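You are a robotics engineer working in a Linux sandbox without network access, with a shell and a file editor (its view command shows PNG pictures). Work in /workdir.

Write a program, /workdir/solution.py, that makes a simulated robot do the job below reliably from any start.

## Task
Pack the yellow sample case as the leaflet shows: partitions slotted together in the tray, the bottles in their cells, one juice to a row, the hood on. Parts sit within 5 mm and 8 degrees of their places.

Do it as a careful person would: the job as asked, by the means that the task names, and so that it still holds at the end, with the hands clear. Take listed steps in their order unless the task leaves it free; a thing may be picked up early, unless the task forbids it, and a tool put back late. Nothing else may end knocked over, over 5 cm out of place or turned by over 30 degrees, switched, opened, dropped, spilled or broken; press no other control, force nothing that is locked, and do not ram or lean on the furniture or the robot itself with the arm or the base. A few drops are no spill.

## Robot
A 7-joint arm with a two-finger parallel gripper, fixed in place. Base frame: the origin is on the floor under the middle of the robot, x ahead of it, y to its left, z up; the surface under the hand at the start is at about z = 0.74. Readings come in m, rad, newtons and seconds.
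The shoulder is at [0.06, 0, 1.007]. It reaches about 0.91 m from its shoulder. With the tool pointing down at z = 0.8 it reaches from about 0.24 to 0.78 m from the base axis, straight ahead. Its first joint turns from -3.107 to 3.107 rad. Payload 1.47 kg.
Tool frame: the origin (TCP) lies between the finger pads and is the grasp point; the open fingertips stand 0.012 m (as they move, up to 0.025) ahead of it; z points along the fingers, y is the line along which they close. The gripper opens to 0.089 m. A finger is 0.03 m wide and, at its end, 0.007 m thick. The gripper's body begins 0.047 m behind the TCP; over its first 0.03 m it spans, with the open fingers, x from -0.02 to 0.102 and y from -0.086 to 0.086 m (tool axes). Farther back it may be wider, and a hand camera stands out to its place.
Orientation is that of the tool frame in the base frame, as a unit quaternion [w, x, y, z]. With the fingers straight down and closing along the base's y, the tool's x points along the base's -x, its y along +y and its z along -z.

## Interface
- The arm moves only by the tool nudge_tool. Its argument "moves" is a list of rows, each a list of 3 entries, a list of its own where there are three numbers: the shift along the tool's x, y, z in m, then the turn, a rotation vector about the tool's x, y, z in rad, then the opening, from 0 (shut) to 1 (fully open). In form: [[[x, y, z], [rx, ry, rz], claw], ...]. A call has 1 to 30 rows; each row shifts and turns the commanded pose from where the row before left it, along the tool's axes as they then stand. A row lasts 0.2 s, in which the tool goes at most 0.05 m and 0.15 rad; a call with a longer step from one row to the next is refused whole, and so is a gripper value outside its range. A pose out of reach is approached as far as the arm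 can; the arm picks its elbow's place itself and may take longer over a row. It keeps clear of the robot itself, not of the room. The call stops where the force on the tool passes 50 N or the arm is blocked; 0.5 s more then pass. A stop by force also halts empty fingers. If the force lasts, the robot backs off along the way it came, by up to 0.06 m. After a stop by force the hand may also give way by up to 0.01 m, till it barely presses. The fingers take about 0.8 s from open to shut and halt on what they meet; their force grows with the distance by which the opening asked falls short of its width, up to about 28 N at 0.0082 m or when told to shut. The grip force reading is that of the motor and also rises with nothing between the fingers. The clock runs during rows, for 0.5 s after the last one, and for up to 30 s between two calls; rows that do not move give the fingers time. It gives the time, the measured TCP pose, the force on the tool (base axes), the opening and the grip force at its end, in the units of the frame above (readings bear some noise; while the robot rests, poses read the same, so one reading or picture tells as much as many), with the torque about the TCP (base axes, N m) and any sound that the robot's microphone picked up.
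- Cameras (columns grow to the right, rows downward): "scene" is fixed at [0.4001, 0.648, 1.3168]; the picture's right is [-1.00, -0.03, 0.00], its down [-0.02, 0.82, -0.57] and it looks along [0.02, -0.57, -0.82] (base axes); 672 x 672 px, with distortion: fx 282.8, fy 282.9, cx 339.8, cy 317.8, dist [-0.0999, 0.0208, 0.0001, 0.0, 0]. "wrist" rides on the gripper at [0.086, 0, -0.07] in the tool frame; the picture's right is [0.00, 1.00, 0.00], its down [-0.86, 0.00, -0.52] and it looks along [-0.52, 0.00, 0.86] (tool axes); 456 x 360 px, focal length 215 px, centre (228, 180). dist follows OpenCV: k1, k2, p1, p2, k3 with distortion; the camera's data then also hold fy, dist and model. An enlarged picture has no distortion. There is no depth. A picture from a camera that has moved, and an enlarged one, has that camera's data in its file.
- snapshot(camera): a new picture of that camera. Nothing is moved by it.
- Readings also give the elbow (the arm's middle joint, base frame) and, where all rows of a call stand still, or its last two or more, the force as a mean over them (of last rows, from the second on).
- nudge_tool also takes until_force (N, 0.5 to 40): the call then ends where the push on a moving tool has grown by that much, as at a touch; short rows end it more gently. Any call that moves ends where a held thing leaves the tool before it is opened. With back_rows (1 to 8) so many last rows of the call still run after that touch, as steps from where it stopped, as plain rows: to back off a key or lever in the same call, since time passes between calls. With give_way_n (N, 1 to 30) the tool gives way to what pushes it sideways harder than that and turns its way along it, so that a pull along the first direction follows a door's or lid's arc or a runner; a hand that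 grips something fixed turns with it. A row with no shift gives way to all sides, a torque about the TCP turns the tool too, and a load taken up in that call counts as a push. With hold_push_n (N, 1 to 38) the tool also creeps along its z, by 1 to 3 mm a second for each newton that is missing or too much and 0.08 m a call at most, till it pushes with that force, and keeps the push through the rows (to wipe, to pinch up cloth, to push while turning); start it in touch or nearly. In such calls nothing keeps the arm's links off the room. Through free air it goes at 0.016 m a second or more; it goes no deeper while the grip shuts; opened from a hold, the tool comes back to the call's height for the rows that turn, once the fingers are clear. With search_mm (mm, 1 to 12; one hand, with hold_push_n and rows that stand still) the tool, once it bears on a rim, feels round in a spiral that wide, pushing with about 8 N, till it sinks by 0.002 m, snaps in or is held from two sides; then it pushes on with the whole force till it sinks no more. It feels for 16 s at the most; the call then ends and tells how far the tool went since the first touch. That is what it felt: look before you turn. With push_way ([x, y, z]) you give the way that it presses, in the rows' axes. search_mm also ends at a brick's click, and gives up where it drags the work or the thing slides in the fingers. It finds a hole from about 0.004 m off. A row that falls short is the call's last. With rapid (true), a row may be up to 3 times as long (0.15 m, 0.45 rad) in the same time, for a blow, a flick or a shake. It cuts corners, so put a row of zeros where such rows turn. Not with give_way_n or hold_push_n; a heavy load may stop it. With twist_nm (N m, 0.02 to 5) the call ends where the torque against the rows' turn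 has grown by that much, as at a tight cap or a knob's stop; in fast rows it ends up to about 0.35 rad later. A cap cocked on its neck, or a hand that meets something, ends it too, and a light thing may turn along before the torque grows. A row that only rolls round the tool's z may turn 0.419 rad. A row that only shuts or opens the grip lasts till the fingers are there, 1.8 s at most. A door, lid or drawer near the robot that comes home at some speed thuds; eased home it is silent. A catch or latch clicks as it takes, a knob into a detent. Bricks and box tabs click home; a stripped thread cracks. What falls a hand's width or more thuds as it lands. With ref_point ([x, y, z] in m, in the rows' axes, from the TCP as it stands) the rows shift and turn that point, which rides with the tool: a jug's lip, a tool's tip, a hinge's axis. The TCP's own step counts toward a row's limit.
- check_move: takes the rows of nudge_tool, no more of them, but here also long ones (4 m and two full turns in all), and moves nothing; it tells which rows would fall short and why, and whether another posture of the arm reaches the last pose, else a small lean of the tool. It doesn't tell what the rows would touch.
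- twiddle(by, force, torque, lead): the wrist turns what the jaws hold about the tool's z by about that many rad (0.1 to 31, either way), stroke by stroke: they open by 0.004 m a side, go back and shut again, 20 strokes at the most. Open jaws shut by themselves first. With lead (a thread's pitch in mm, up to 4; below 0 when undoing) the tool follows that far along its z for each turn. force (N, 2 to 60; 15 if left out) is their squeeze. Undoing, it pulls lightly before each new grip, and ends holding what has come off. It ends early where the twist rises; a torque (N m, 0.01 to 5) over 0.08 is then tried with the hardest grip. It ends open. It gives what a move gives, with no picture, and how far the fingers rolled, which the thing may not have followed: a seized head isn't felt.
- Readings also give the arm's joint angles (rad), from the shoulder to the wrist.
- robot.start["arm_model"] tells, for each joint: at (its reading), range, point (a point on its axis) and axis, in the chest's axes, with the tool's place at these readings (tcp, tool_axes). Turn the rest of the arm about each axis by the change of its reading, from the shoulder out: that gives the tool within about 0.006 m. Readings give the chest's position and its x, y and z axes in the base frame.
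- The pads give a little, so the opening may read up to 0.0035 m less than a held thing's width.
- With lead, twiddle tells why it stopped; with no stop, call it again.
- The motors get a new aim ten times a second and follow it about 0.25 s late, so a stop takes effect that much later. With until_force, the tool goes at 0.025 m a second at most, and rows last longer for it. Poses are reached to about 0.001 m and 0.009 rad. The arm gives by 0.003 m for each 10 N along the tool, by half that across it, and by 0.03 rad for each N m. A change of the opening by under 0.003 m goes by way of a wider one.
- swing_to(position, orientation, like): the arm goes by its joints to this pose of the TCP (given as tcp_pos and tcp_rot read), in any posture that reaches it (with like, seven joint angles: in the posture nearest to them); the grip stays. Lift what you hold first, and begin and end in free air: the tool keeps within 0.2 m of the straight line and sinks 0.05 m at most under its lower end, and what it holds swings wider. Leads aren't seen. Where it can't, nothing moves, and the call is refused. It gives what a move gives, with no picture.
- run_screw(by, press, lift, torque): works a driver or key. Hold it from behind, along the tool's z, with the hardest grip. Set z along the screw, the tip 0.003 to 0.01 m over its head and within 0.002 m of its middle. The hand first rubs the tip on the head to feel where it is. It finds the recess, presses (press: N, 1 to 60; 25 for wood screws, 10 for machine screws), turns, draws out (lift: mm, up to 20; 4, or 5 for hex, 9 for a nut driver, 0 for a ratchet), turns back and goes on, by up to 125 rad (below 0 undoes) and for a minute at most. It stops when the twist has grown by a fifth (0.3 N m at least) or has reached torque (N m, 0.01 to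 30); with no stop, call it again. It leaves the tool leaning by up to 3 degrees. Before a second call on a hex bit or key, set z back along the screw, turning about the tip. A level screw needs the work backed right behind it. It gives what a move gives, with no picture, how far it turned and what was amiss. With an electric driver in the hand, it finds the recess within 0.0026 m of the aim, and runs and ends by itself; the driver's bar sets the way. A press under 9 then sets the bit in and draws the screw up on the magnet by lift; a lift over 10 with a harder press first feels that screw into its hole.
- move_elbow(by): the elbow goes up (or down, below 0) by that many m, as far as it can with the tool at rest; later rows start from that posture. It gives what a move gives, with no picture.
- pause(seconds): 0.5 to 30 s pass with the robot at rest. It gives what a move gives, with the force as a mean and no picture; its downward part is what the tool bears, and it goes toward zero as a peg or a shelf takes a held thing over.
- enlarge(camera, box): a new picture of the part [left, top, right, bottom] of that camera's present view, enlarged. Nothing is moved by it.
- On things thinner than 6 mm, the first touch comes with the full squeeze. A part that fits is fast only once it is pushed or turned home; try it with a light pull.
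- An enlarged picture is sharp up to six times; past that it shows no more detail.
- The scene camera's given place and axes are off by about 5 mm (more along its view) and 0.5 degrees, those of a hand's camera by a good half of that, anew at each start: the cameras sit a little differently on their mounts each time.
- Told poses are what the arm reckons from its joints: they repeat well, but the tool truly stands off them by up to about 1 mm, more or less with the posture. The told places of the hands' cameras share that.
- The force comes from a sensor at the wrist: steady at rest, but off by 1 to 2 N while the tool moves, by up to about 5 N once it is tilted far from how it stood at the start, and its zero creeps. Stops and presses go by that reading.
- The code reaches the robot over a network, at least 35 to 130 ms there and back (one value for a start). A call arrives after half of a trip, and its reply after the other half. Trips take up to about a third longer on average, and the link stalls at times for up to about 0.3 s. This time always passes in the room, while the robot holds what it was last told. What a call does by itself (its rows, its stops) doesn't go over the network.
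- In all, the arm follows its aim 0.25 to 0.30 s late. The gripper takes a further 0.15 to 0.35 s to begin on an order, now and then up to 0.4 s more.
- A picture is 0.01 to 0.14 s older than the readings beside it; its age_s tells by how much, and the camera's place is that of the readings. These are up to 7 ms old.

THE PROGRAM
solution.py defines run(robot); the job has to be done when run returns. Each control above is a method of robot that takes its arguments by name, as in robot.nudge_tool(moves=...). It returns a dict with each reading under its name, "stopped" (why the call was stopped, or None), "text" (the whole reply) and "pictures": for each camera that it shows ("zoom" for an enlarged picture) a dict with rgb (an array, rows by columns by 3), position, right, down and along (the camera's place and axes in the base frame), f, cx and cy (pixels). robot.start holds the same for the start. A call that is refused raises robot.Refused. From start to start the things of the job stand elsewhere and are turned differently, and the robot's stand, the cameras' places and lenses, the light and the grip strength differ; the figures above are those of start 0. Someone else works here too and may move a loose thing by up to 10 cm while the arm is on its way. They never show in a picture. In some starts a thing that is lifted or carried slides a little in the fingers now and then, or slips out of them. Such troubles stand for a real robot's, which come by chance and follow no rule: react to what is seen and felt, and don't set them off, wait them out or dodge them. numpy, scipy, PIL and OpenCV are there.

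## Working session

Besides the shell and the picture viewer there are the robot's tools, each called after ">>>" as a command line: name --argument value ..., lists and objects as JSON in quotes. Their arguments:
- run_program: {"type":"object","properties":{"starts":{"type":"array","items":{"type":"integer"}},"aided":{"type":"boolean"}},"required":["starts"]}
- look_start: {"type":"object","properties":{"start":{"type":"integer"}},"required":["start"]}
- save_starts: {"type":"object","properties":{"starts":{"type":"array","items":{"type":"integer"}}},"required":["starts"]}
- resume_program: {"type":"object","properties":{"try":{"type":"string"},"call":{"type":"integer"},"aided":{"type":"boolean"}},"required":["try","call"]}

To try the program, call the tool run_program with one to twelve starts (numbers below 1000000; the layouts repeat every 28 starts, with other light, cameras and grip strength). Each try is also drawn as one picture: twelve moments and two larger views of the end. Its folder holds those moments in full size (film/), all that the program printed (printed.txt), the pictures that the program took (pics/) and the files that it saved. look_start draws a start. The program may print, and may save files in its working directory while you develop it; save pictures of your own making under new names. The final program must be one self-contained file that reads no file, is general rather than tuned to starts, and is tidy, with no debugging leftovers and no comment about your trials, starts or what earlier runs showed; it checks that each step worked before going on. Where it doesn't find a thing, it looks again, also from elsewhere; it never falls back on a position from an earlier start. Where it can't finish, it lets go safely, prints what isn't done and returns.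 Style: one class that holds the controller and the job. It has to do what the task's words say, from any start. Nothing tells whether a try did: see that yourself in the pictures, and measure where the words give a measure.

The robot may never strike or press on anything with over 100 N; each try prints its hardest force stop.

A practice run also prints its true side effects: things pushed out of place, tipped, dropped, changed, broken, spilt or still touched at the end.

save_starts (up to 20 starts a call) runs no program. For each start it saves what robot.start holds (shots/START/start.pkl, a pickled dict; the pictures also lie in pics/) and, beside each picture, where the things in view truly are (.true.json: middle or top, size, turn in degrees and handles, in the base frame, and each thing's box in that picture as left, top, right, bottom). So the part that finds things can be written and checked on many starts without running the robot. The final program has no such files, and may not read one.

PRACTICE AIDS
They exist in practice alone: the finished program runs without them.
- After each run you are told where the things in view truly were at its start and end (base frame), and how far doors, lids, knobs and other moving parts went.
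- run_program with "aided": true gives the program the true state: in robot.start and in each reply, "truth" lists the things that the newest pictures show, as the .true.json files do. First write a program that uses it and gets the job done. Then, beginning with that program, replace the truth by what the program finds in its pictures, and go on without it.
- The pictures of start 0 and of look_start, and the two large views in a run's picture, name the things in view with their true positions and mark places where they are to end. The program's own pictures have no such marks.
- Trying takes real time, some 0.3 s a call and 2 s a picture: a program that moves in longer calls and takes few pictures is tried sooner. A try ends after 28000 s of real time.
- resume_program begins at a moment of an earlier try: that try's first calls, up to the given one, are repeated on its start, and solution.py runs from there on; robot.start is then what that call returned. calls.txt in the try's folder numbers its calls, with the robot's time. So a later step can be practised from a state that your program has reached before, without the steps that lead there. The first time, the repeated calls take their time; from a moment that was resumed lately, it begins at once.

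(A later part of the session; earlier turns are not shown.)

View /workdir/pics/ov0.png

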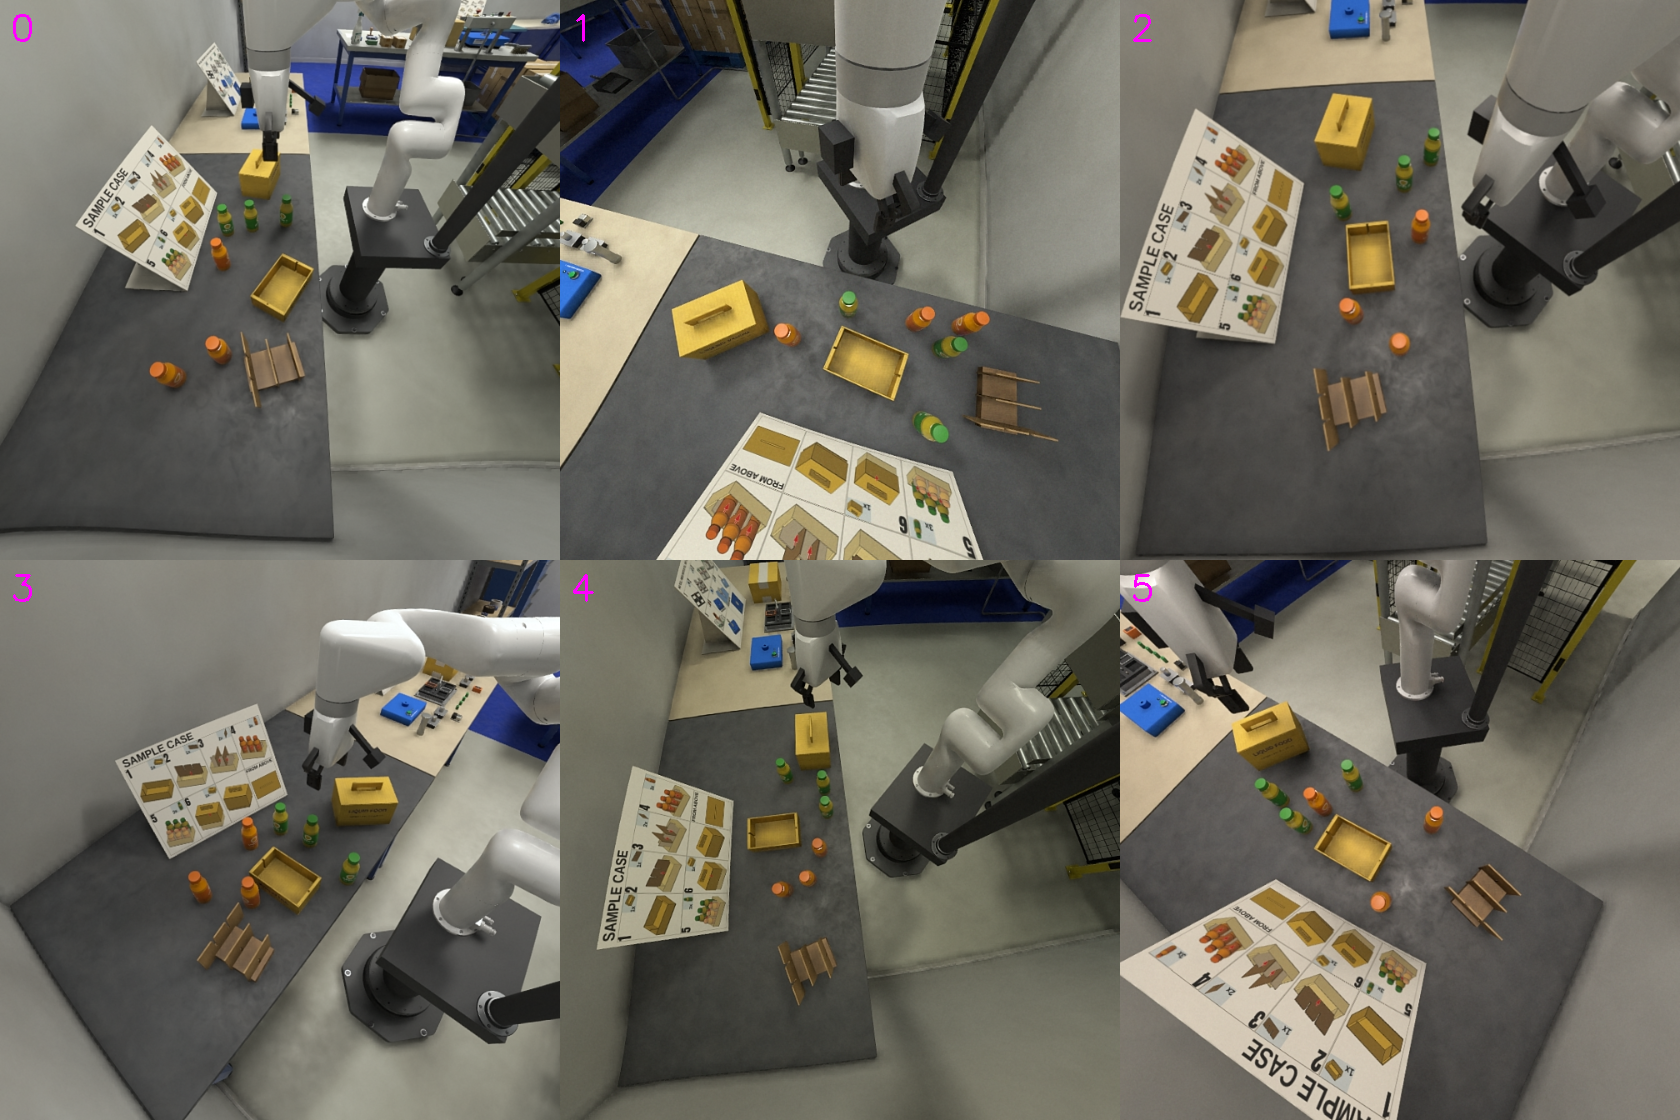

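View /workdir/pics/ov1.png

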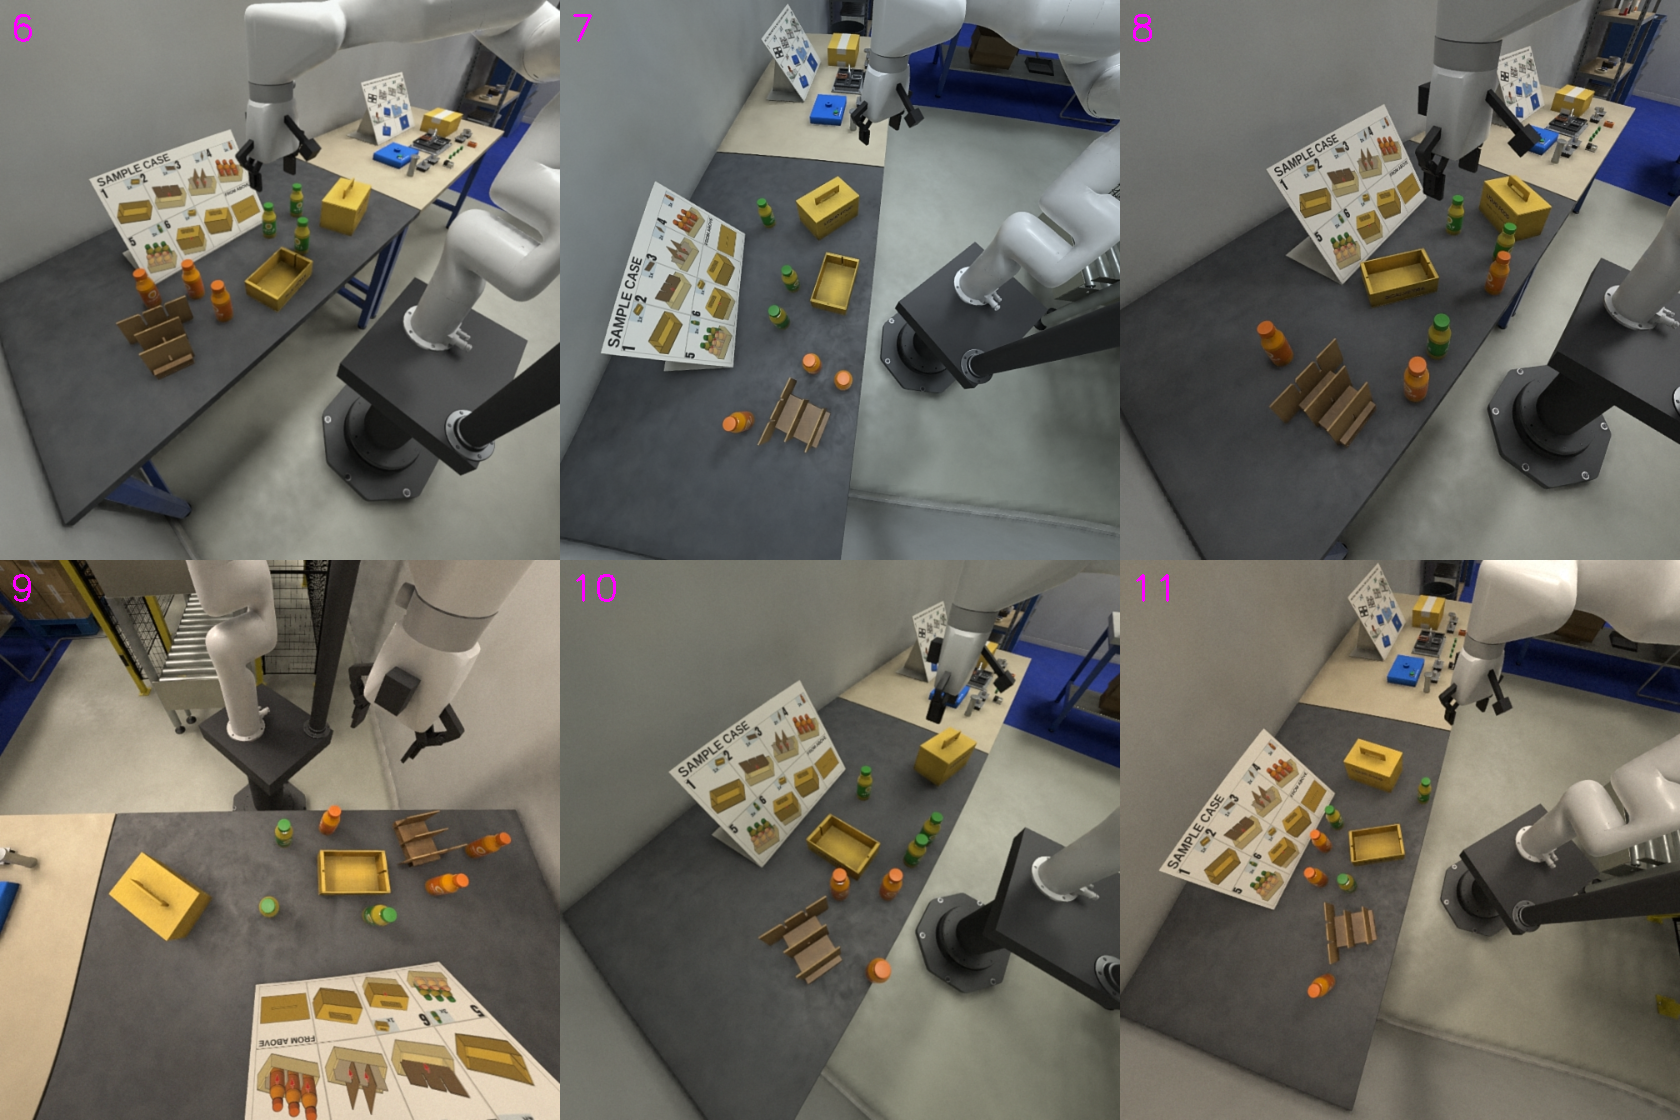

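View /workdir/pics/ov2.png

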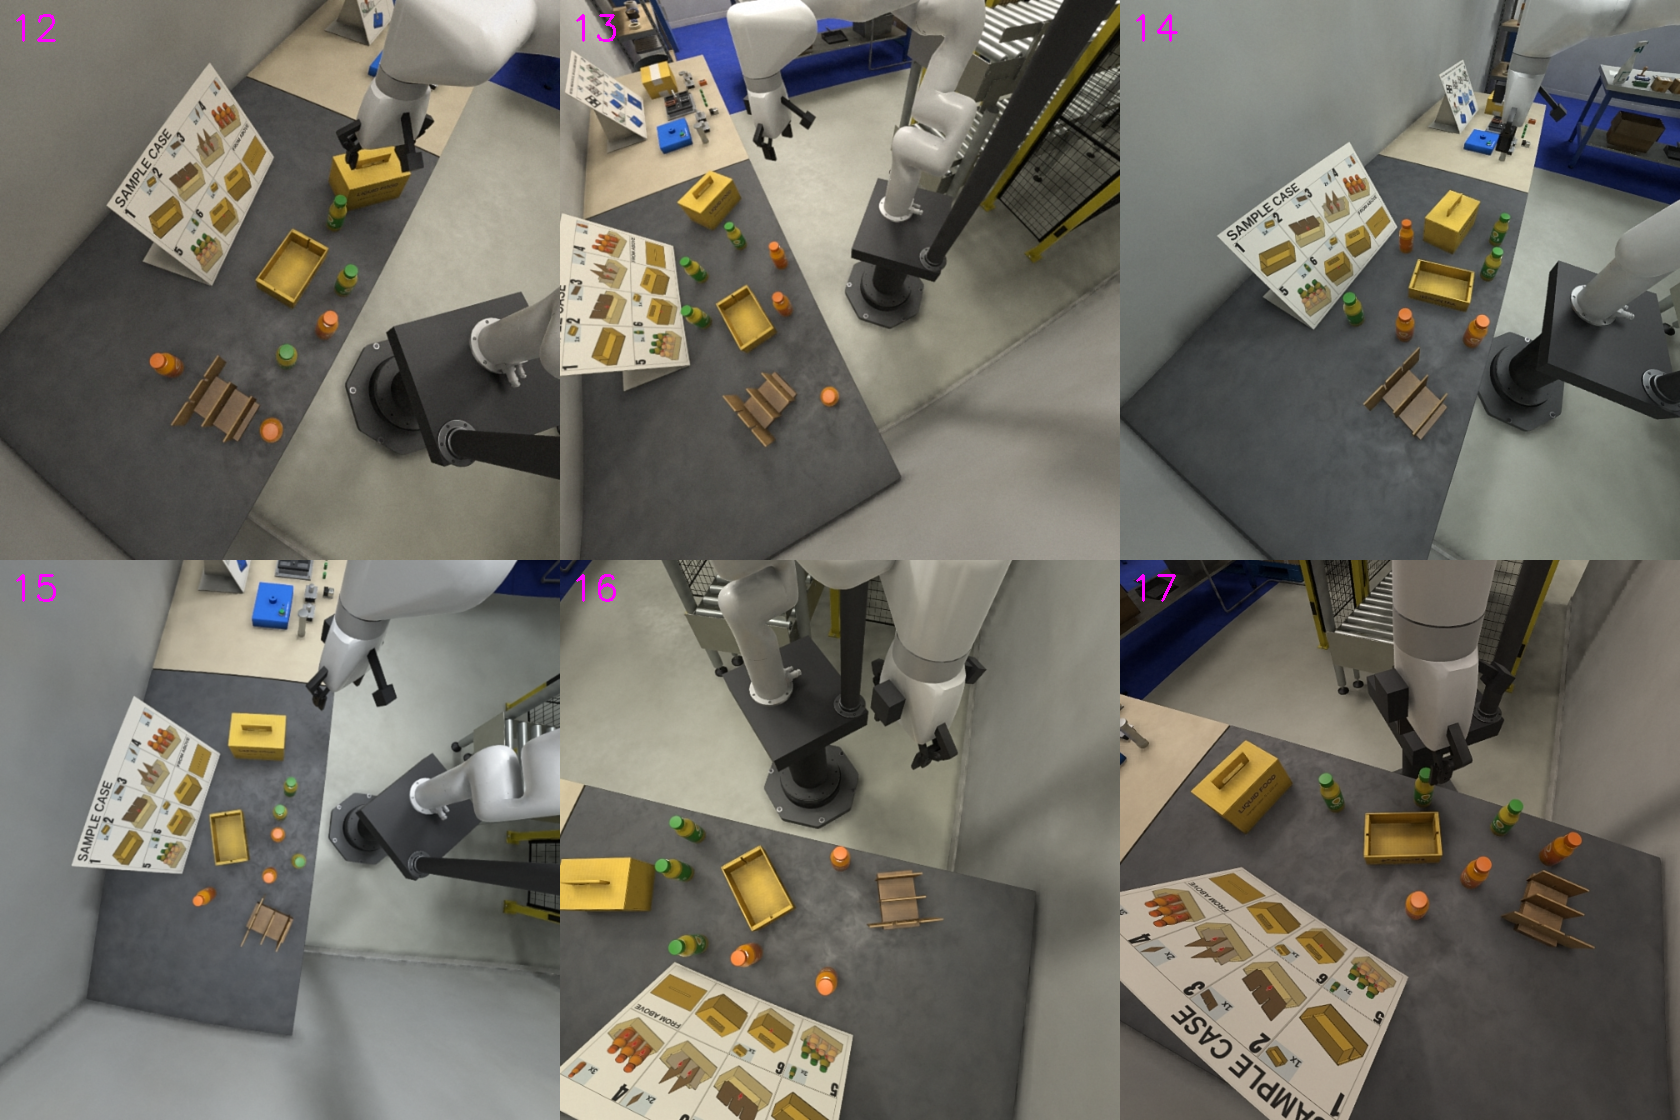

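View /workdir/pics/ov3.png

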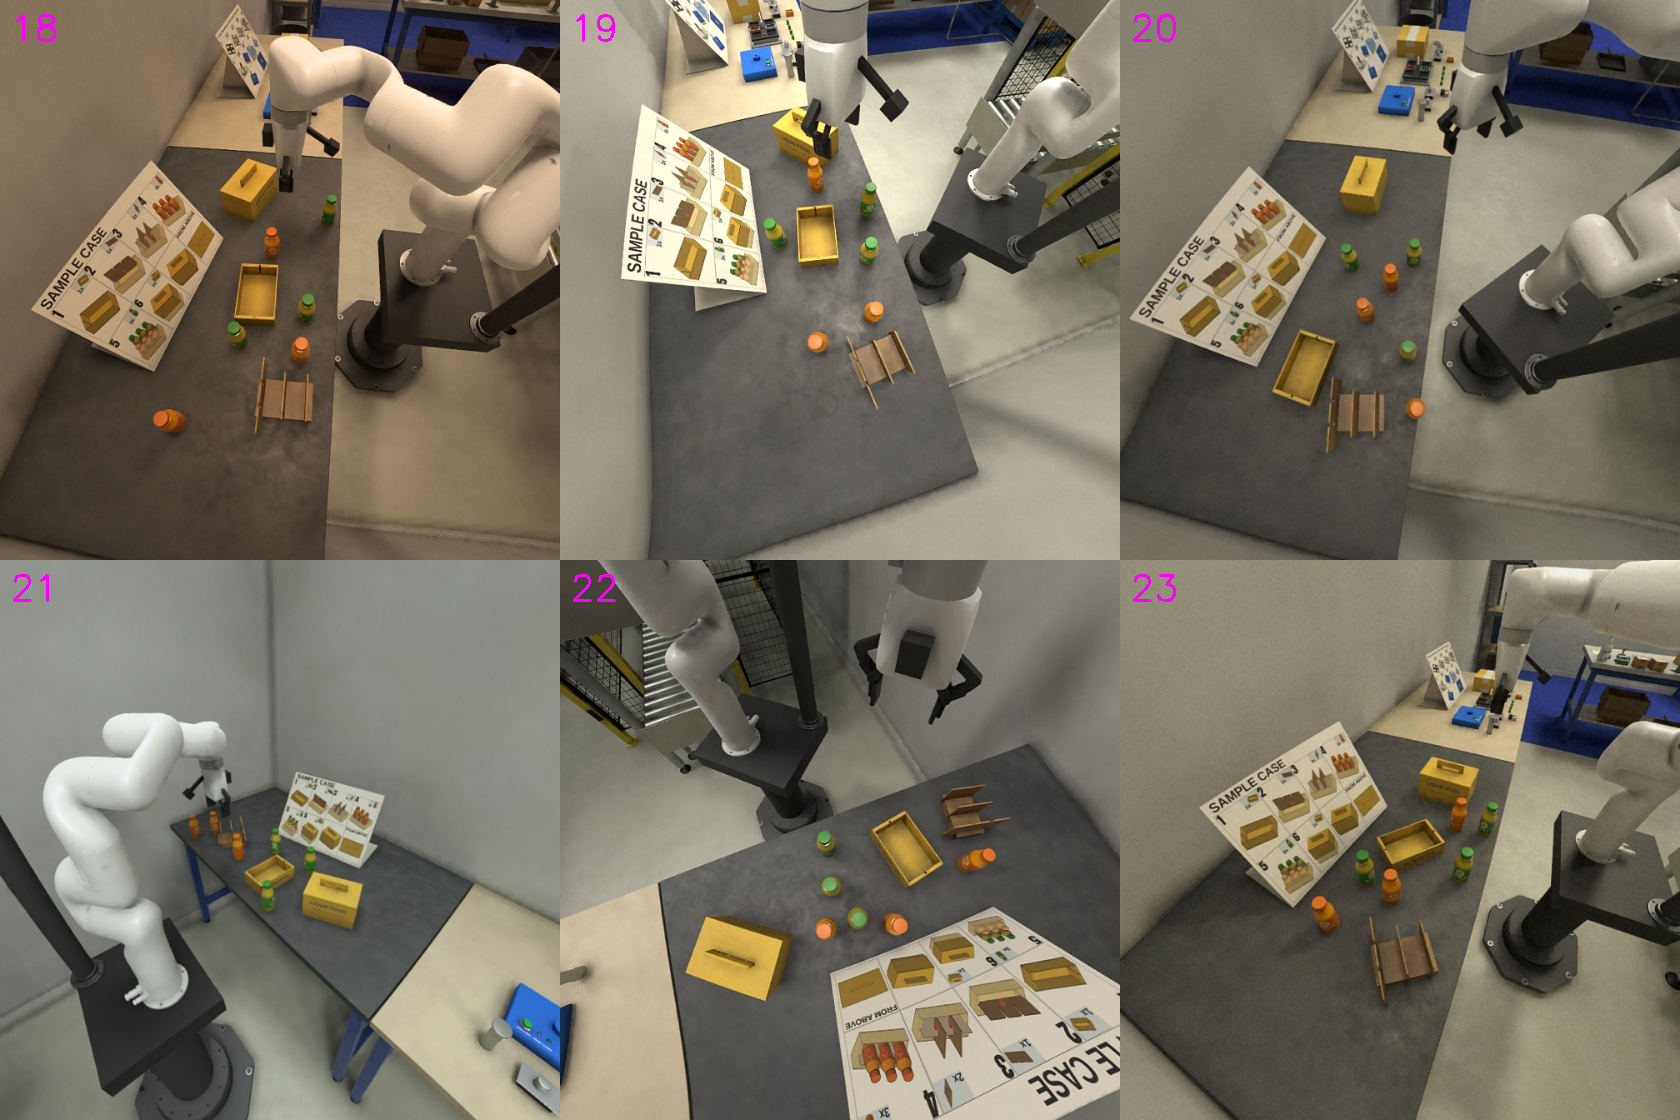

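```bash
cd /workdir; cat > tab.py <<'E'
import json, numpy as np
for s in range(28):
    T={}
    t=json.load(open(f'shots/{s}/pics/000_scene.true.json'))['things']
    o=f'{s:2d} '
    def pol(c): return f'({np.hypot(c[0]-0.06,c[1]):.2f},{np.degrees(np.arctan2(c[1],c[0]-0.06)):4.0f})'
    for n in ['shelf tray','case hood','long partition','leaflet']:
        for x in t:
            if x['name']==n: o+=f"{n.split()[-1][:4]}{pol(x['centre'])}y{x['yaw']:5.0f} "
    b=[x['centre'] for x in t if 'bottle' in x['name']]
    b=np.array(b)[:,:2]
    r=np.hypot(b[:,0]-.06,b[:,1]); 
    D=np.linalg.norm(b[:,None]-b[None],axis=2)+np.eye(len(b))
    o+=f'bot n{len(b)} r {r.min():.2f}-{r.max():.2f} mind {D.min():.3f}'
    o+=' sizes '+str(hash(str(sorted([(x['name'],x['size'],x['foot_top_z']) for x in t if x['name']!='leaflet'])))%1000)
    print(o)
E
python3 tab.py
cat > solution.py <<'E'
import numpy as np, cv2
def run(robot):
    T={t['name']:t for t in robot.start['truth']} if isinstance(robot.start['truth'],list) else None
    print(robot.start['truth'])
    print(dir(robot))
    b=T['leaflet']['box']
    print(b)
    r=robot.enlarge(camera='scene',box=[135,120,350,340])
    print(r['text'])
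    print({k:v for k,v in r['pictures']['zoom'].items() if k!='rgb'}, r['pictures']['zoom']['rgb'].shape)
    r=robot.enlarge(camera='wrist',box=[100,100,300,300])
    print({k:v for k,v in r['pictures']['zoom'].items() if k!='rgb'}, r['pictures']['zoom']['rgb'].shape)
    r=robot.enlarge(camera='wrist',box=[0,0,456,360])
    print({k:v for k,v in r['pictures']['zoom'].items() if k!='rgb'}, r['pictures']['zoom']['rgb'].shape)
    r=robot.nudge_tool(moves=[[[0,0,0],[0,0.1,0],1]]*1)
    print(r['text'], list(r.keys()), list(r['pictures'].keys()))
    r=robot.check_move(moves=[[[0,0,0.2],[0,0.1,0],1],[[-0.6,0,0.0],[0,0.1,0],1]])
    print(r)
    r=robot.snapshot(camera='wrist')
    print(r['text'], list(r.keys()), list(r['pictures'].keys()))
E
```

```text
 0 tray(0.48,  45)y   60 hood(0.46, -16)y   78 part(0.69,  54)y  -73 leaf(0.72,  11)y  -91 bot n6 r 0.35-0.82 mind 0.081 sizes 252
 1 tray(0.58,  60)y  -52 hood(0.60,  27)y   -4 part(0.77,  82)y  -43 bot n6 r 0.46-0.72 mind 0.077 sizes 252
 2 tray(0.55,  65)y  -42 hood(0.60,  29)y  121 part(0.79,  85)y  -34 bot n6 r 0.36-0.64 mind 0.111 sizes 252
 3 tray(0.45,  28)y -179 hood(0.40, -20)y   42 part(0.59,  46)y  -81 leaf(0.75,  10)y -105 bot n6 r 0.29-0.65 mind 0.096 sizes 252
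 4 tray(0.56,  59)y   46 hood(0.43,  21)y  -46 part(0.73,  91)y  -28 bot n6 r 0.37-0.61 mind 0.077 sizes 252
 5 tray(0.58,  63)y  -39 hood(0.48,  19)y -166 part(0.71,  88)y  -56 bot n6 r 0.41-0.69 mind 0.070 sizes 252
 6 tray(0.38,  22)y  -81 hood(0.46, -28)y  -74 part(0.62,  45)y -106 leaf(0.70,  15)y  -91 bot n6 r 0.40-0.68 mind 0.106 sizes 842
 7 tray(0.42,  53)y  129 hood(0.51,  23)y   92 part(0.64,  85)y  -60 bot n6 r 0.47-0.73 mind 0.086 sizes 252
 8 tray(0.55,  31)y -124 hood(0.39, -17)y  -32 part(0.72,  53)y  -86 leaf(0.71,  14)y  -83 bot n6 r 0.32-0.78 mind 0.094 sizes 842
 9 tray(0.56,  75)y  133 hood(0.56,  29)y  103 part(0.66,  92)y  -33 bot n6 r 0.41-0.77 mind 0.120 sizes 842
10 tray(0.57,  25)y  179 hood(0.47, -28)y -105 part(0.66,  44)y -112 leaf(0.79,  15)y  -86 bot n6 r 0.35-0.57 mind 0.079 sizes 252
11 tray(0.51,  61)y   69 hood(0.60,  33)y   38 part(0.67,  83)y  -18 bot n6 r 0.40-0.74 mind 0.085 sizes 252
12 tray(0.50,  55)y  -46 hood(0.51,  18)y  -86 part(0.65,  85)y  -45 leaf(0.77,  47)y  -33 bot n6 r 0.37-0.72 mind 0.107 sizes 252
13 tray(0.63,  60)y  -35 hood(0.67,  18)y  -98 part(0.79,  77)y  -23 bot n6 r 0.45-0.73 mind 0.153 sizes 252
14 tray(0.43,  18)y    9 hood(0.47, -12)y  -98 part(0.58,  45)y -109 bot n6 r 0.30-0.65 mind 0.129 sizes 252
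15 tray(0.68,  65)y  151 hood(0.60,  35)y -131 part(0.70,  86)y  -62 bot n6 r 0.47-0.80 mind 0.069 sizes 252
16 tray(0.57,  60)y  -91 hood(0.66,  29)y  -29 part(0.72,  86)y  -27 bot n6 r 0.47-0.78 mind 0.095 sizes 842
17 tray(0.50,  61)y  157 hood(0.55,  19)y -147 part(0.73,  84)y  -51 leaf(0.79,  47)y  -55 bot n6 r 0.39-0.65 mind 0.125 sizes 842
18 tray(0.48,  19)y  -85 hood(0.57, -20)y   70 part(0.57,  46)y  -87 leaf(0.74,  13)y -100 bot n6 r 0.31-0.76 mind 0.105 sizes 252
19 tray(0.57,  51)y  -54 hood(0.59,  17)y  175 part(0.68,  81)y  -37 leaf(0.83,  42)y  -45 bot n6 r 0.41-0.70 mind 0.138 sizes 252
20 tray(0.68,  73)y  -52 hood(0.64,  21)y  133 part(0.64,  85)y  -35 bot n6 r 0.38-0.56 mind 0.100 sizes 252
21 tray(0.49,  16)y -180 hood(0.54, -12)y  -64 part(0.69,  38)y -118 bot n6 r 0.38-0.74 mind 0.093 sizes 842
22 tray(0.60,  76)y   53 hood(0.61,  34)y  -81 part(0.73,  87)y  -58 bot n6 r 0.46-0.76 mind 0.070 sizes 842
23 tray(0.56,  25)y   51 hood(0.49,  -5)y  178 part(0.70,  51)y  -53 bot n6 r 0.34-0.78 mind 0.085 sizes 252
24 tray(0.43,  52)y   46 hood(0.64,   8)y  -88 part(0.49,  73)y  -45 bot n6 r 0.34-0.67 mind 0.080 sizes 252
25 tray(0.46,  23)y  146 hood(0.50, -12)y  -99 part(0.78,  43)y  -81 bot n6 r 0.33-0.67 mind 0.131 sizes 252
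26 tray(0.60,  57)y  113 hood(0.47,  11)y  -30 part(0.73,  82)y  -50 bot n6 r 0.41-0.65 mind 0.079 sizes 252
27 tray(0.67,  68)y  -67 hood(0.61,  41)y -149 part(0.71,  87)y  -51 bot n6 r 0.39-0.56 mind 0.066 sizes 252
```

>>> run_program --starts '[3]' --aided true

```text
start 3: the program crashed; ended at 0 s after 0 calls; force stops 0; side effects: none; picture: runs/004_start3/film.png
truly, at the start (base frame, m): shelf tray middle [0.458, 0.208, 0.765], turned -179.0 degrees; long partition middle [0.47, 0.419, 0.786], turned -81.0 degrees; short partition middle [0.375, 0.404, 0.786], turned -81.0 degrees; short partition middle [0.423, 0.412, 0.786], turned -81.0 degrees; orange juice bottle middle [0.599, 0.371, 0.796], turned 64.0 degrees; orange juice bottle middle [0.614, 0.173, 0.796], turned -7.0 degrees; orange juice bottle middle [0.492, 0.302, 0.796], turned 94.0 degrees; apple juice bottle middle [0.58, 0.078, 0.796], turned -84.0 degrees; apple juice bottle middle [0.336, 0.093, 0.796], turned -54.0 degrees; apple juice bottle middle [0.486, 0.058, 0.796], turned -79.0 degrees; case hood middle [0.431, -0.138, 0.805], turned 42.0 degrees; leaflet middle [0.8, 0.13, 0.873], turned -105.0 degrees
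truly, at the end (base frame, m): shelf tray middle [0.458, 0.208, 0.765], turned -179.0 degrees; long partition middle [0.47, 0.419, 0.786], turned -81.0 degrees; short partition middle [0.375, 0.404, 0.786], turned -81.0 degrees; short partition middle [0.423, 0.412, 0.786], turned -81.0 degrees; orange juice bottle middle [0.599, 0.371, 0.796], turned 64.0 degrees; orange juice bottle middle [0.614, 0.173, 0.796], turned -7.0 degrees; orange juice bottle middle [0.492, 0.302, 0.796], turned 94.0 degrees; apple juice bottle middle [0.58, 0.078, 0.796], turned -84.0 degrees; apple juice bottle middle [0.336, 0.093, 0.796], turned -54.0 degrees; apple juice bottle middle [0.486, 0.058, 0.796], turned -79.0 degrees; case hood middle [0.431, -0.138, 0.805], turned 42.0 degrees; leaflet middle [0.8, 0.13, 0.873], turned -105.0 degrees
158, 0.1, 0.05], 'yaw': -179.0, 'tilt': 0, 'foot_top_z': [0.74, 0.79]}, {'name': 'long partition', 'centre': [0.47, 0.419, 0.786], 'size': [0.15, 0.003, 0.08], 'yaw': -81.0, 'tilt': 2, 'foot_top_z': [0.746, 0.826]}, {'name': 'short partition', 'centre': [0.375, 0.404, 0.786], 'size': [0.092, 0.003, 0.08], 'yaw': -81.0, 'tilt': 2, 'foot_top_z': [0.746, 0.826]}, {'name': 'short partition', 'centre': [0.423, 0.412, 0.786], 'size': [0.092, 0.003, 0.08], 'yaw': -81.0, 'tilt': 2, 'foot_top_z': [0.746, 0.826]}, {'name': 'orange juice bottle', 'centre': [0.599, 0.371, 0.796], 'size': [0.042, 0.042, 0.112], 'yaw': 64.0, 'tilt': 0, 'foot_top_z': [0.74, 0.852]}, {'name': 'orange juice bottle', 'centre': [0.614, 0.173, 0.796], 'size': [0.042, 0.042, 0.112], 'yaw': -7.0, 'tilt': 0, 'foot_top_z': [0.74, 0.852]}, {'name': 'orange juice bottle', 'centre': [0.492, 0.302, 0.796], 'size': [0.042, 0.042, 0.112], 'yaw': 94.0, 'tilt': 0, 'foot_top_z': [0.74, 0.852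]}, {'name': 'apple juice bottle', 'centre': [0.58, 0.078, 0.796], 'size': [0.042, 0.042, 0.112], 'yaw': -84.0, 'tilt': 0, 'foot_top_z': [0.74, 0.852]}, {'name': 'apple juice bottle', 'centre': [0.336, 0.093, 0.796], 'size': [0.042, 0.042, 0.112], 'yaw': -54.0, 'tilt': 0, 'foot_top_z': [0.74, 0.852]}, {'name': 'apple juice bottle', 'centre': [0.486, 0.058, 0.796], 'size': [0.042, 0.042, 0.112], 'yaw': -79.0, 'tilt': 0, 'foot_top_z': [0.74, 0.852]}, {'name': 'case hood', 'centre': [0.431, -0.138, 0.805], 'size': [0.167, 0.108, 0.131], 'yaw': 42.0, 'tilt': 0, 'foot_top_z': [0.74, 0.871]}, {'name': 'leaflet', 'centre': [0.8, 0.13, 0.873], 'size': [0.42, 0.193, 0.265], 'yaw': -105.0, 'tilt': 0, 'foot_top_z': [0.74, 1.005]}]
['Refused', '__class__', '__delattr__', '__dict__', '__dir__', '__doc__', '__eq__', '__firstlineno__', '__format__', '__ge__', '__getattr__', '__getattribute__', '__getstate__', '__gt__', '__hash__', '__init__', '__init_subclass__', '__le__', '__lt__', '__module__', '__ne__', '__new__', '__reduce__', '__reduce_ex__', '__repr__', '__setattr__', '__sizeof__', '__static_attributes__', '__str__', '__subclasshook__', '__weakref__', '_answer', '_n', 'start']
Traceback (most recent call last):
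  File "solution.py", line 6, in run
    b=T['leaflet']['box']
      ~~~~~~~~~~~~^^^^^^^
KeyError: 'box'
```

```bash
cd /workdir; python3 - <<'E'
import json
for s in [0,6,8,21]:
    t=json.load(open(f'shots/{s}/pics/000_scene.true.json'))['things']
    print(s,sorted(set([(x['name'],tuple(x['size']),tuple(x['foot_top_z']),x['tilt']) for x in t])))
E
sed -i "/b=T\['leaflet'\]/d;/print(b)/d;/print(robot.start\['truth'\])/d;/print(dir/d" solution.py
```

```text
0 [('apple juice bottle', (0.042, 0.042, 0.112), (0.74, 0.852), 0), ('case hood', (0.167, 0.108, 0.131), (0.74, 0.871), 0), ('leaflet', (0.42, 0.193, 0.265), (0.74, 1.005), 0), ('long partition', (0.15, 0.003, 0.08), (0.746, 0.826), 2), ('orange juice bottle', (0.042, 0.042, 0.112), (0.74, 0.852), 0), ('shelf tray', (0.158, 0.1, 0.05), (0.74, 0.79), 0), ('short partition', (0.092, 0.003, 0.08), (0.746, 0.826), 2)]
6 [('apple juice bottle', (0.042, 0.042, 0.112), (0.74, 0.852), 0), ('case hood', (0.167, 0.108, 0.131), (0.74, 0.871), 0), ('leaflet', (0.42, 0.193, 0.265), (0.74, 1.005), 0), ('long partition', (0.15, 0.003, 0.08), (0.746, 0.826), 2), ('orange juice bottle', (0.042, 0.042, 0.112), (0.74, 0.852), 0), ('partition holder', (0.08, 0.124, 0.024), (0.74, 0.764), 0), ('shelf tray', (0.158, 0.1, 0.05), (0.74, 0.79), 0), ('short partition', (0.092, 0.003, 0.08), (0.746, 0.826), 2)]
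8 [('apple juice bottle', (0.042, 0.042, 0.112), (0.74, 0.852), 0), ('case hood', (0.167, 0.108, 0.131), (0.74, 0.871), 0), ('leaflet', (0.42, 0.193, 0.265), (0.74, 1.005), 0), ('long partition', (0.15, 0.003, 0.08), (0.746, 0.826), 2), ('orange juice bottle', (0.042, 0.042, 0.112), (0.74, 0.852), 0), ('partition holder', (0.08, 0.124, 0.024), (0.74, 0.764), 0), ('shelf tray', (0.158, 0.1, 0.05), (0.74, 0.79), 0), ('short partition', (0.092, 0.003, 0.08), (0.746, 0.826), 2)]
21 [('apple juice bottle', (0.042, 0.042, 0.112), (0.74, 0.852), 0), ('case hood', (0.167, 0.108, 0.131), (0.74, 0.871), 0), ('long partition', (0.15, 0.003, 0.08), (0.746, 0.826), 2), ('orange juice bottle', (0.042, 0.042, 0.112), (0.74, 0.852), 0), ('partition holder', (0.08, 0.124, 0.024), (0.74, 0.764), 0), ('shelf tray', (0.158, 0.1, 0.05), (0.74, 0.79), 0), ('short partition', (0.092, 0.003, 0.08), (0.746, 0.826), 2)]
```

>>> run_program --starts '[3]' --aided true

```text
start 3: the program ran to its end; ended at 1 s after 6 calls; force stops 0; side effects: none; picture: runs/005_start3/film.png
truly, at the start (base frame, m): shelf tray middle [0.458, 0.208, 0.765], turned -179.0 degrees; long partition middle [0.47, 0.419, 0.786], turned -81.0 degrees; short partition middle [0.375, 0.404, 0.786], turned -81.0 degrees; short partition middle [0.423, 0.412, 0.786], turned -81.0 degrees; orange juice bottle middle [0.599, 0.371, 0.796], turned 64.0 degrees; orange juice bottle middle [0.614, 0.173, 0.796], turned -7.0 degrees; orange juice bottle middle [0.492, 0.302, 0.796], turned 94.0 degrees; apple juice bottle middle [0.58, 0.078, 0.796], turned -84.0 degrees; apple juice bottle middle [0.336, 0.093, 0.796], turned -54.0 degrees; apple juice bottle middle [0.486, 0.058, 0.796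], turned -79.0 degrees; case hood middle [0.431, -0.138, 0.805], turned 42.0 degrees; leaflet middle [0.8, 0.13, 0.873], turned -105.0 degrees
truly, at the end (base frame, m): shelf tray middle [0.458, 0.208, 0.765], turned -179.0 degrees; long partition middle [0.47, 0.419, 0.786], turned -81.0 degrees; short partition middle [0.375, 0.404, 0.786], turned -81.0 degrees; short partition middle [0.423, 0.412, 0.786], turned -81.0 degrees; orange juice bottle middle [0.599, 0.371, 0.796], turned 64.0 degrees; orange juice bottle middle [0.614, 0.173, 0.796], turned -7.0 degrees; orange juice bottle middle [0.492, 0.302, 0.796], turned 94.0 degrees; apple juice bottle middle [0.58, 0.078, 0.796], turned -84.0 degrees; apple juice bottle middle [0.336, 0.093, 0.796], turned -54.0 degrees; apple juice bottle middle [0.486, 0.058, 0.796], turned -79.0 degrees; case hood middle [0.431, -0.138, 0.805], turned 42.0 degrees; leaflet middle [0.8, 0.13, 0.873], turned -105.0 degrees
0068]
chest axes: [[1.0, 0.0, 0.0], [0.0, 1.0, 0.0001], [0.0, -0.0001, 1.0]] ['stopped', 'text', 'time', 'tcp_pos', 'tcp_rot', 'ft_force', 'ft_torque', 'grip_width', 'grip_force', 'joint angles', 'elbow', "joints allow a turn about the tool's z of", 'chest position', 'chest axes', 'truth', 'pictures'] []
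{'stopped': None, 'text': 'would fall short: row 2 (row 2: joint 1 at its end (1 is at the shoulder); short by 0.315 m and 0.052 rad; no clear posture reaches the last pose from here)', 'would fall short': 'row 2 (row 2: joint 1 at its end (1 is at the shoulder); short by 0.315 m and 0.052 rad; no clear posture reaches the last pose from here)', 'truth': [{'name': 'shelf tray', 'centre': [0.458, 0.208, 0.765], 'size': [0.158, 0.1, 0.05], 'yaw': -179.0, 'tilt': 0, 'foot_top_z': [0.74, 0.79]}, {'name': 'long partition', 'centre': [0.47, 0.419, 0.786], 'size': [0.15, 0.003, 0.08], 'yaw': -81.0, 'tilt': 2, 'foot_top_z': [0.746, 0.826]}, {'name': 'short partition', 'centre': [0.375, 0.404, 0.786], 'size': [0.092, 0.003, 0.08], 'yaw': -81.0, 'tilt': 2, 'foot_top_z': [0.746, 0.826]}, {'name': 'short partition', 'centre': [0.423, 0.412, 0.786], 'size': [0.092, 0.003, 0.08], 'yaw': -81.0, 'tilt': 2, 'foot_top_z': [0.746, 0.826]}, {'name': 'orange juice bottle', 'centre': [0.599, 0.371, 0.796], 'size': [0.042, 0.042, 0.112], 'yaw': 64.0, 'tilt': 0, 'foot_top_z': [0.74, 0.852]}, {'name': 'orange juice bottle', 'centre': [0.614, 0.173, 0.796], 'size': [0.042, 0.042, 0.112], 'yaw': -7.0, 'tilt': 0, 'foot_top_z': [0.74, 0.852]}, {'name': 'orange juice bottle', 'centre': [0.492, 0.302, 0.796], 'size': [0.042, 0.042, 0.112], 'yaw': 94.0, 'tilt': 0, 'foot_top_z': [0.74, 0.852]}, {'name': 'apple juice bottle', 'centre': [0.58, 0.078, 0.796], 'size': [0.042, 0.042, 0.112], 'yaw': -84.0, 'tilt': 0, 'foot_top_z': [0.74, 0.852]}, {'name': 'apple juice bottle', 'centre': [0.336, 0.093, 0.796], 'size': [0.042, 0.042, 0.112], 'yaw': -54.0, 'tilt': 0, 'foot_top_z': [0.74, 0.852]}, {'name': 'apple juice bottle', 'centre': [0.486, 0.058, 0.796], 'size': [0.042, 0.042, 0.112], 'yaw': -79.0, 'tilt':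 0, 'foot_top_z': [0.74, 0.852]}, {'name': 'case hood', 'centre': [0.431, -0.138, 0.805], 'size': [0.167, 0.108, 0.131], 'yaw': 42.0, 'tilt': 0, 'foot_top_z': [0.74, 0.871]}, {'name': 'leaflet', 'centre': [0.8, 0.13, 0.873], 'size': [0.42, 0.193, 0.265], 'yaw': -105.0, 'tilt': 0, 'foot_top_z': [0.74, 1.005]}], 'pictures': {}}
taken ['stopped', 'text', 'taken', 'truth', 'pictures'] ['wrist']
```

```bash
cd /workdir; ls -R runs/005_start3; cat runs/005_start3/printed.txt | cut -c1-700; cat runs/005_start3/calls.txt
```

```text
runs/005_start3:
calls.txt
film
film.png
pics
printed.txt
solution.py

runs/005_start3/film:
00_0s.png
01_0s.png
02_0s.png
03_0s.png
04_0s.png
05_0s.png
06_1s.png
07_1s.png
08_1s.png
09_1s.png
10_1s.png
11_1s.png

runs/005_start3/pics:
000_scene.json
000_scene.png
000_wrist.json
000_wrist.png
001_zoom.json
001_zoom.png
002_zoom.json
002_zoom.png
003_zoom.json
003_zoom.png
006_wrist.json
006_wrist.png
2.88 times; it has an f, cx and cy of its own
{'position': array([0.2214, 0.4983, 1.477 ]), 'right': array([-0.7751, -0.6319,  0.    ]), 'down': array([-0.4974,  0.6101, -0.6167]), 'along': array([ 0.3897, -0.478 , -0.7872]), 'f': 1047.2, 'cx': 634.2, 'cy': 605.8, 'age_s': 0.045} (672, 672, 3)
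{'position': array([0.372 , 0.065 , 1.1103]), 'right': array([0.0043, 1.    , 0.001 ]), 'down': array([ 0.8574, -0.0041,  0.5146]), 'along': array([ 0.5146, -0.0013, -0.8574]), 'f': 387.8, 'cx': 278.4, 'cy': 144.0, 'age_s': 0.044} (360, 456, 3)
{'position': array([0.372 , 0.065 , 1.1103]), 'right': array([0.0043, 1.    , 0.0011]), 'down': array([ 0.8574, -0.0042,  0.5146]), 'along': array([ 0.5146, -0.0013, -0.8574]), 'f': 215.4, 'cx': 228.0, 'cy': 180.0, 'age_s': 0.047} (360, 456, 3)
time: 1.0
tcp_pos: [0.4587, 0.065, 1.0397]
tcp_rot: [-0.051, 0.003, 0.999, 0.002]
ft_force: [0.1, -0.1, 0.2]
ft_torque: [-0.01, 0.01, 0.0]
grip_width: 0.0887
grip_force: 0.1
joint angles: [1.681, -0.688, -1.152, 1.96, -0.553, 1.593, -2.464]
elbow: [0.126, -0.1631, 1.2472]
joints allow a turn about the tool's z of: [5.934, -1.222]
chest position: [0.0, -0.0002, 1.0068]
chest axes: [[1.0, 0.0, 0.0], [0.0, 1.0, 0.0001], [0.0, -0.0001, 1.0]] ['stopped', 'text', 'time', 'tcp_pos', 'tcp_rot', 'ft_force', 'ft_torque', 'grip_width', 'grip_force', 'joint angles', 'elbow', "joints allow a turn about the tool's z of", 'chest position', 'chest axes', 'truth', 'pictures'] []
{'stopped': None, 'text': 'would fall short: row 2 (row 2: joint 1 at its end (1 is at the shoulder); short by 0.315 m and 0.052 rad; no clear posture reaches the last pose from here)', 'would fall short': 'row 2 (row 2: joint 1 at its end (1 is at the shoulder); short by 0.315 m and 0.052 rad; no clear posture reaches the last pose from here)', 'truth': [{'name': 'shelf tray', 'centre': [0.458, 0.208, 0.765], 'size': [0.158, 0.1, 0.05], 'yaw': -179.0, 'tilt': 0, 'foot_top_z': [0.74, 0.79]}, {'name': 'long partition', 'centre': [0.47, 0.419, 0.786], 'size': [0.15, 0.003, 0.08], 'yaw': -81.0, 'tilt': 2, 'foot_top_z': [0.746, 0.826]},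 {'name': 'short partition', 'centre': [0.375, 0.404, 0.786]
taken ['stopped', 'text', 'taken', 'truth', 'pictures'] ['wrist']
1 0.1 s enlarge
2 0.2 s enlarge
3 0.2 s enlarge
4 1.0 s nudge_tool
5 1.1 s check_move
6 1.2 s snapshot
```

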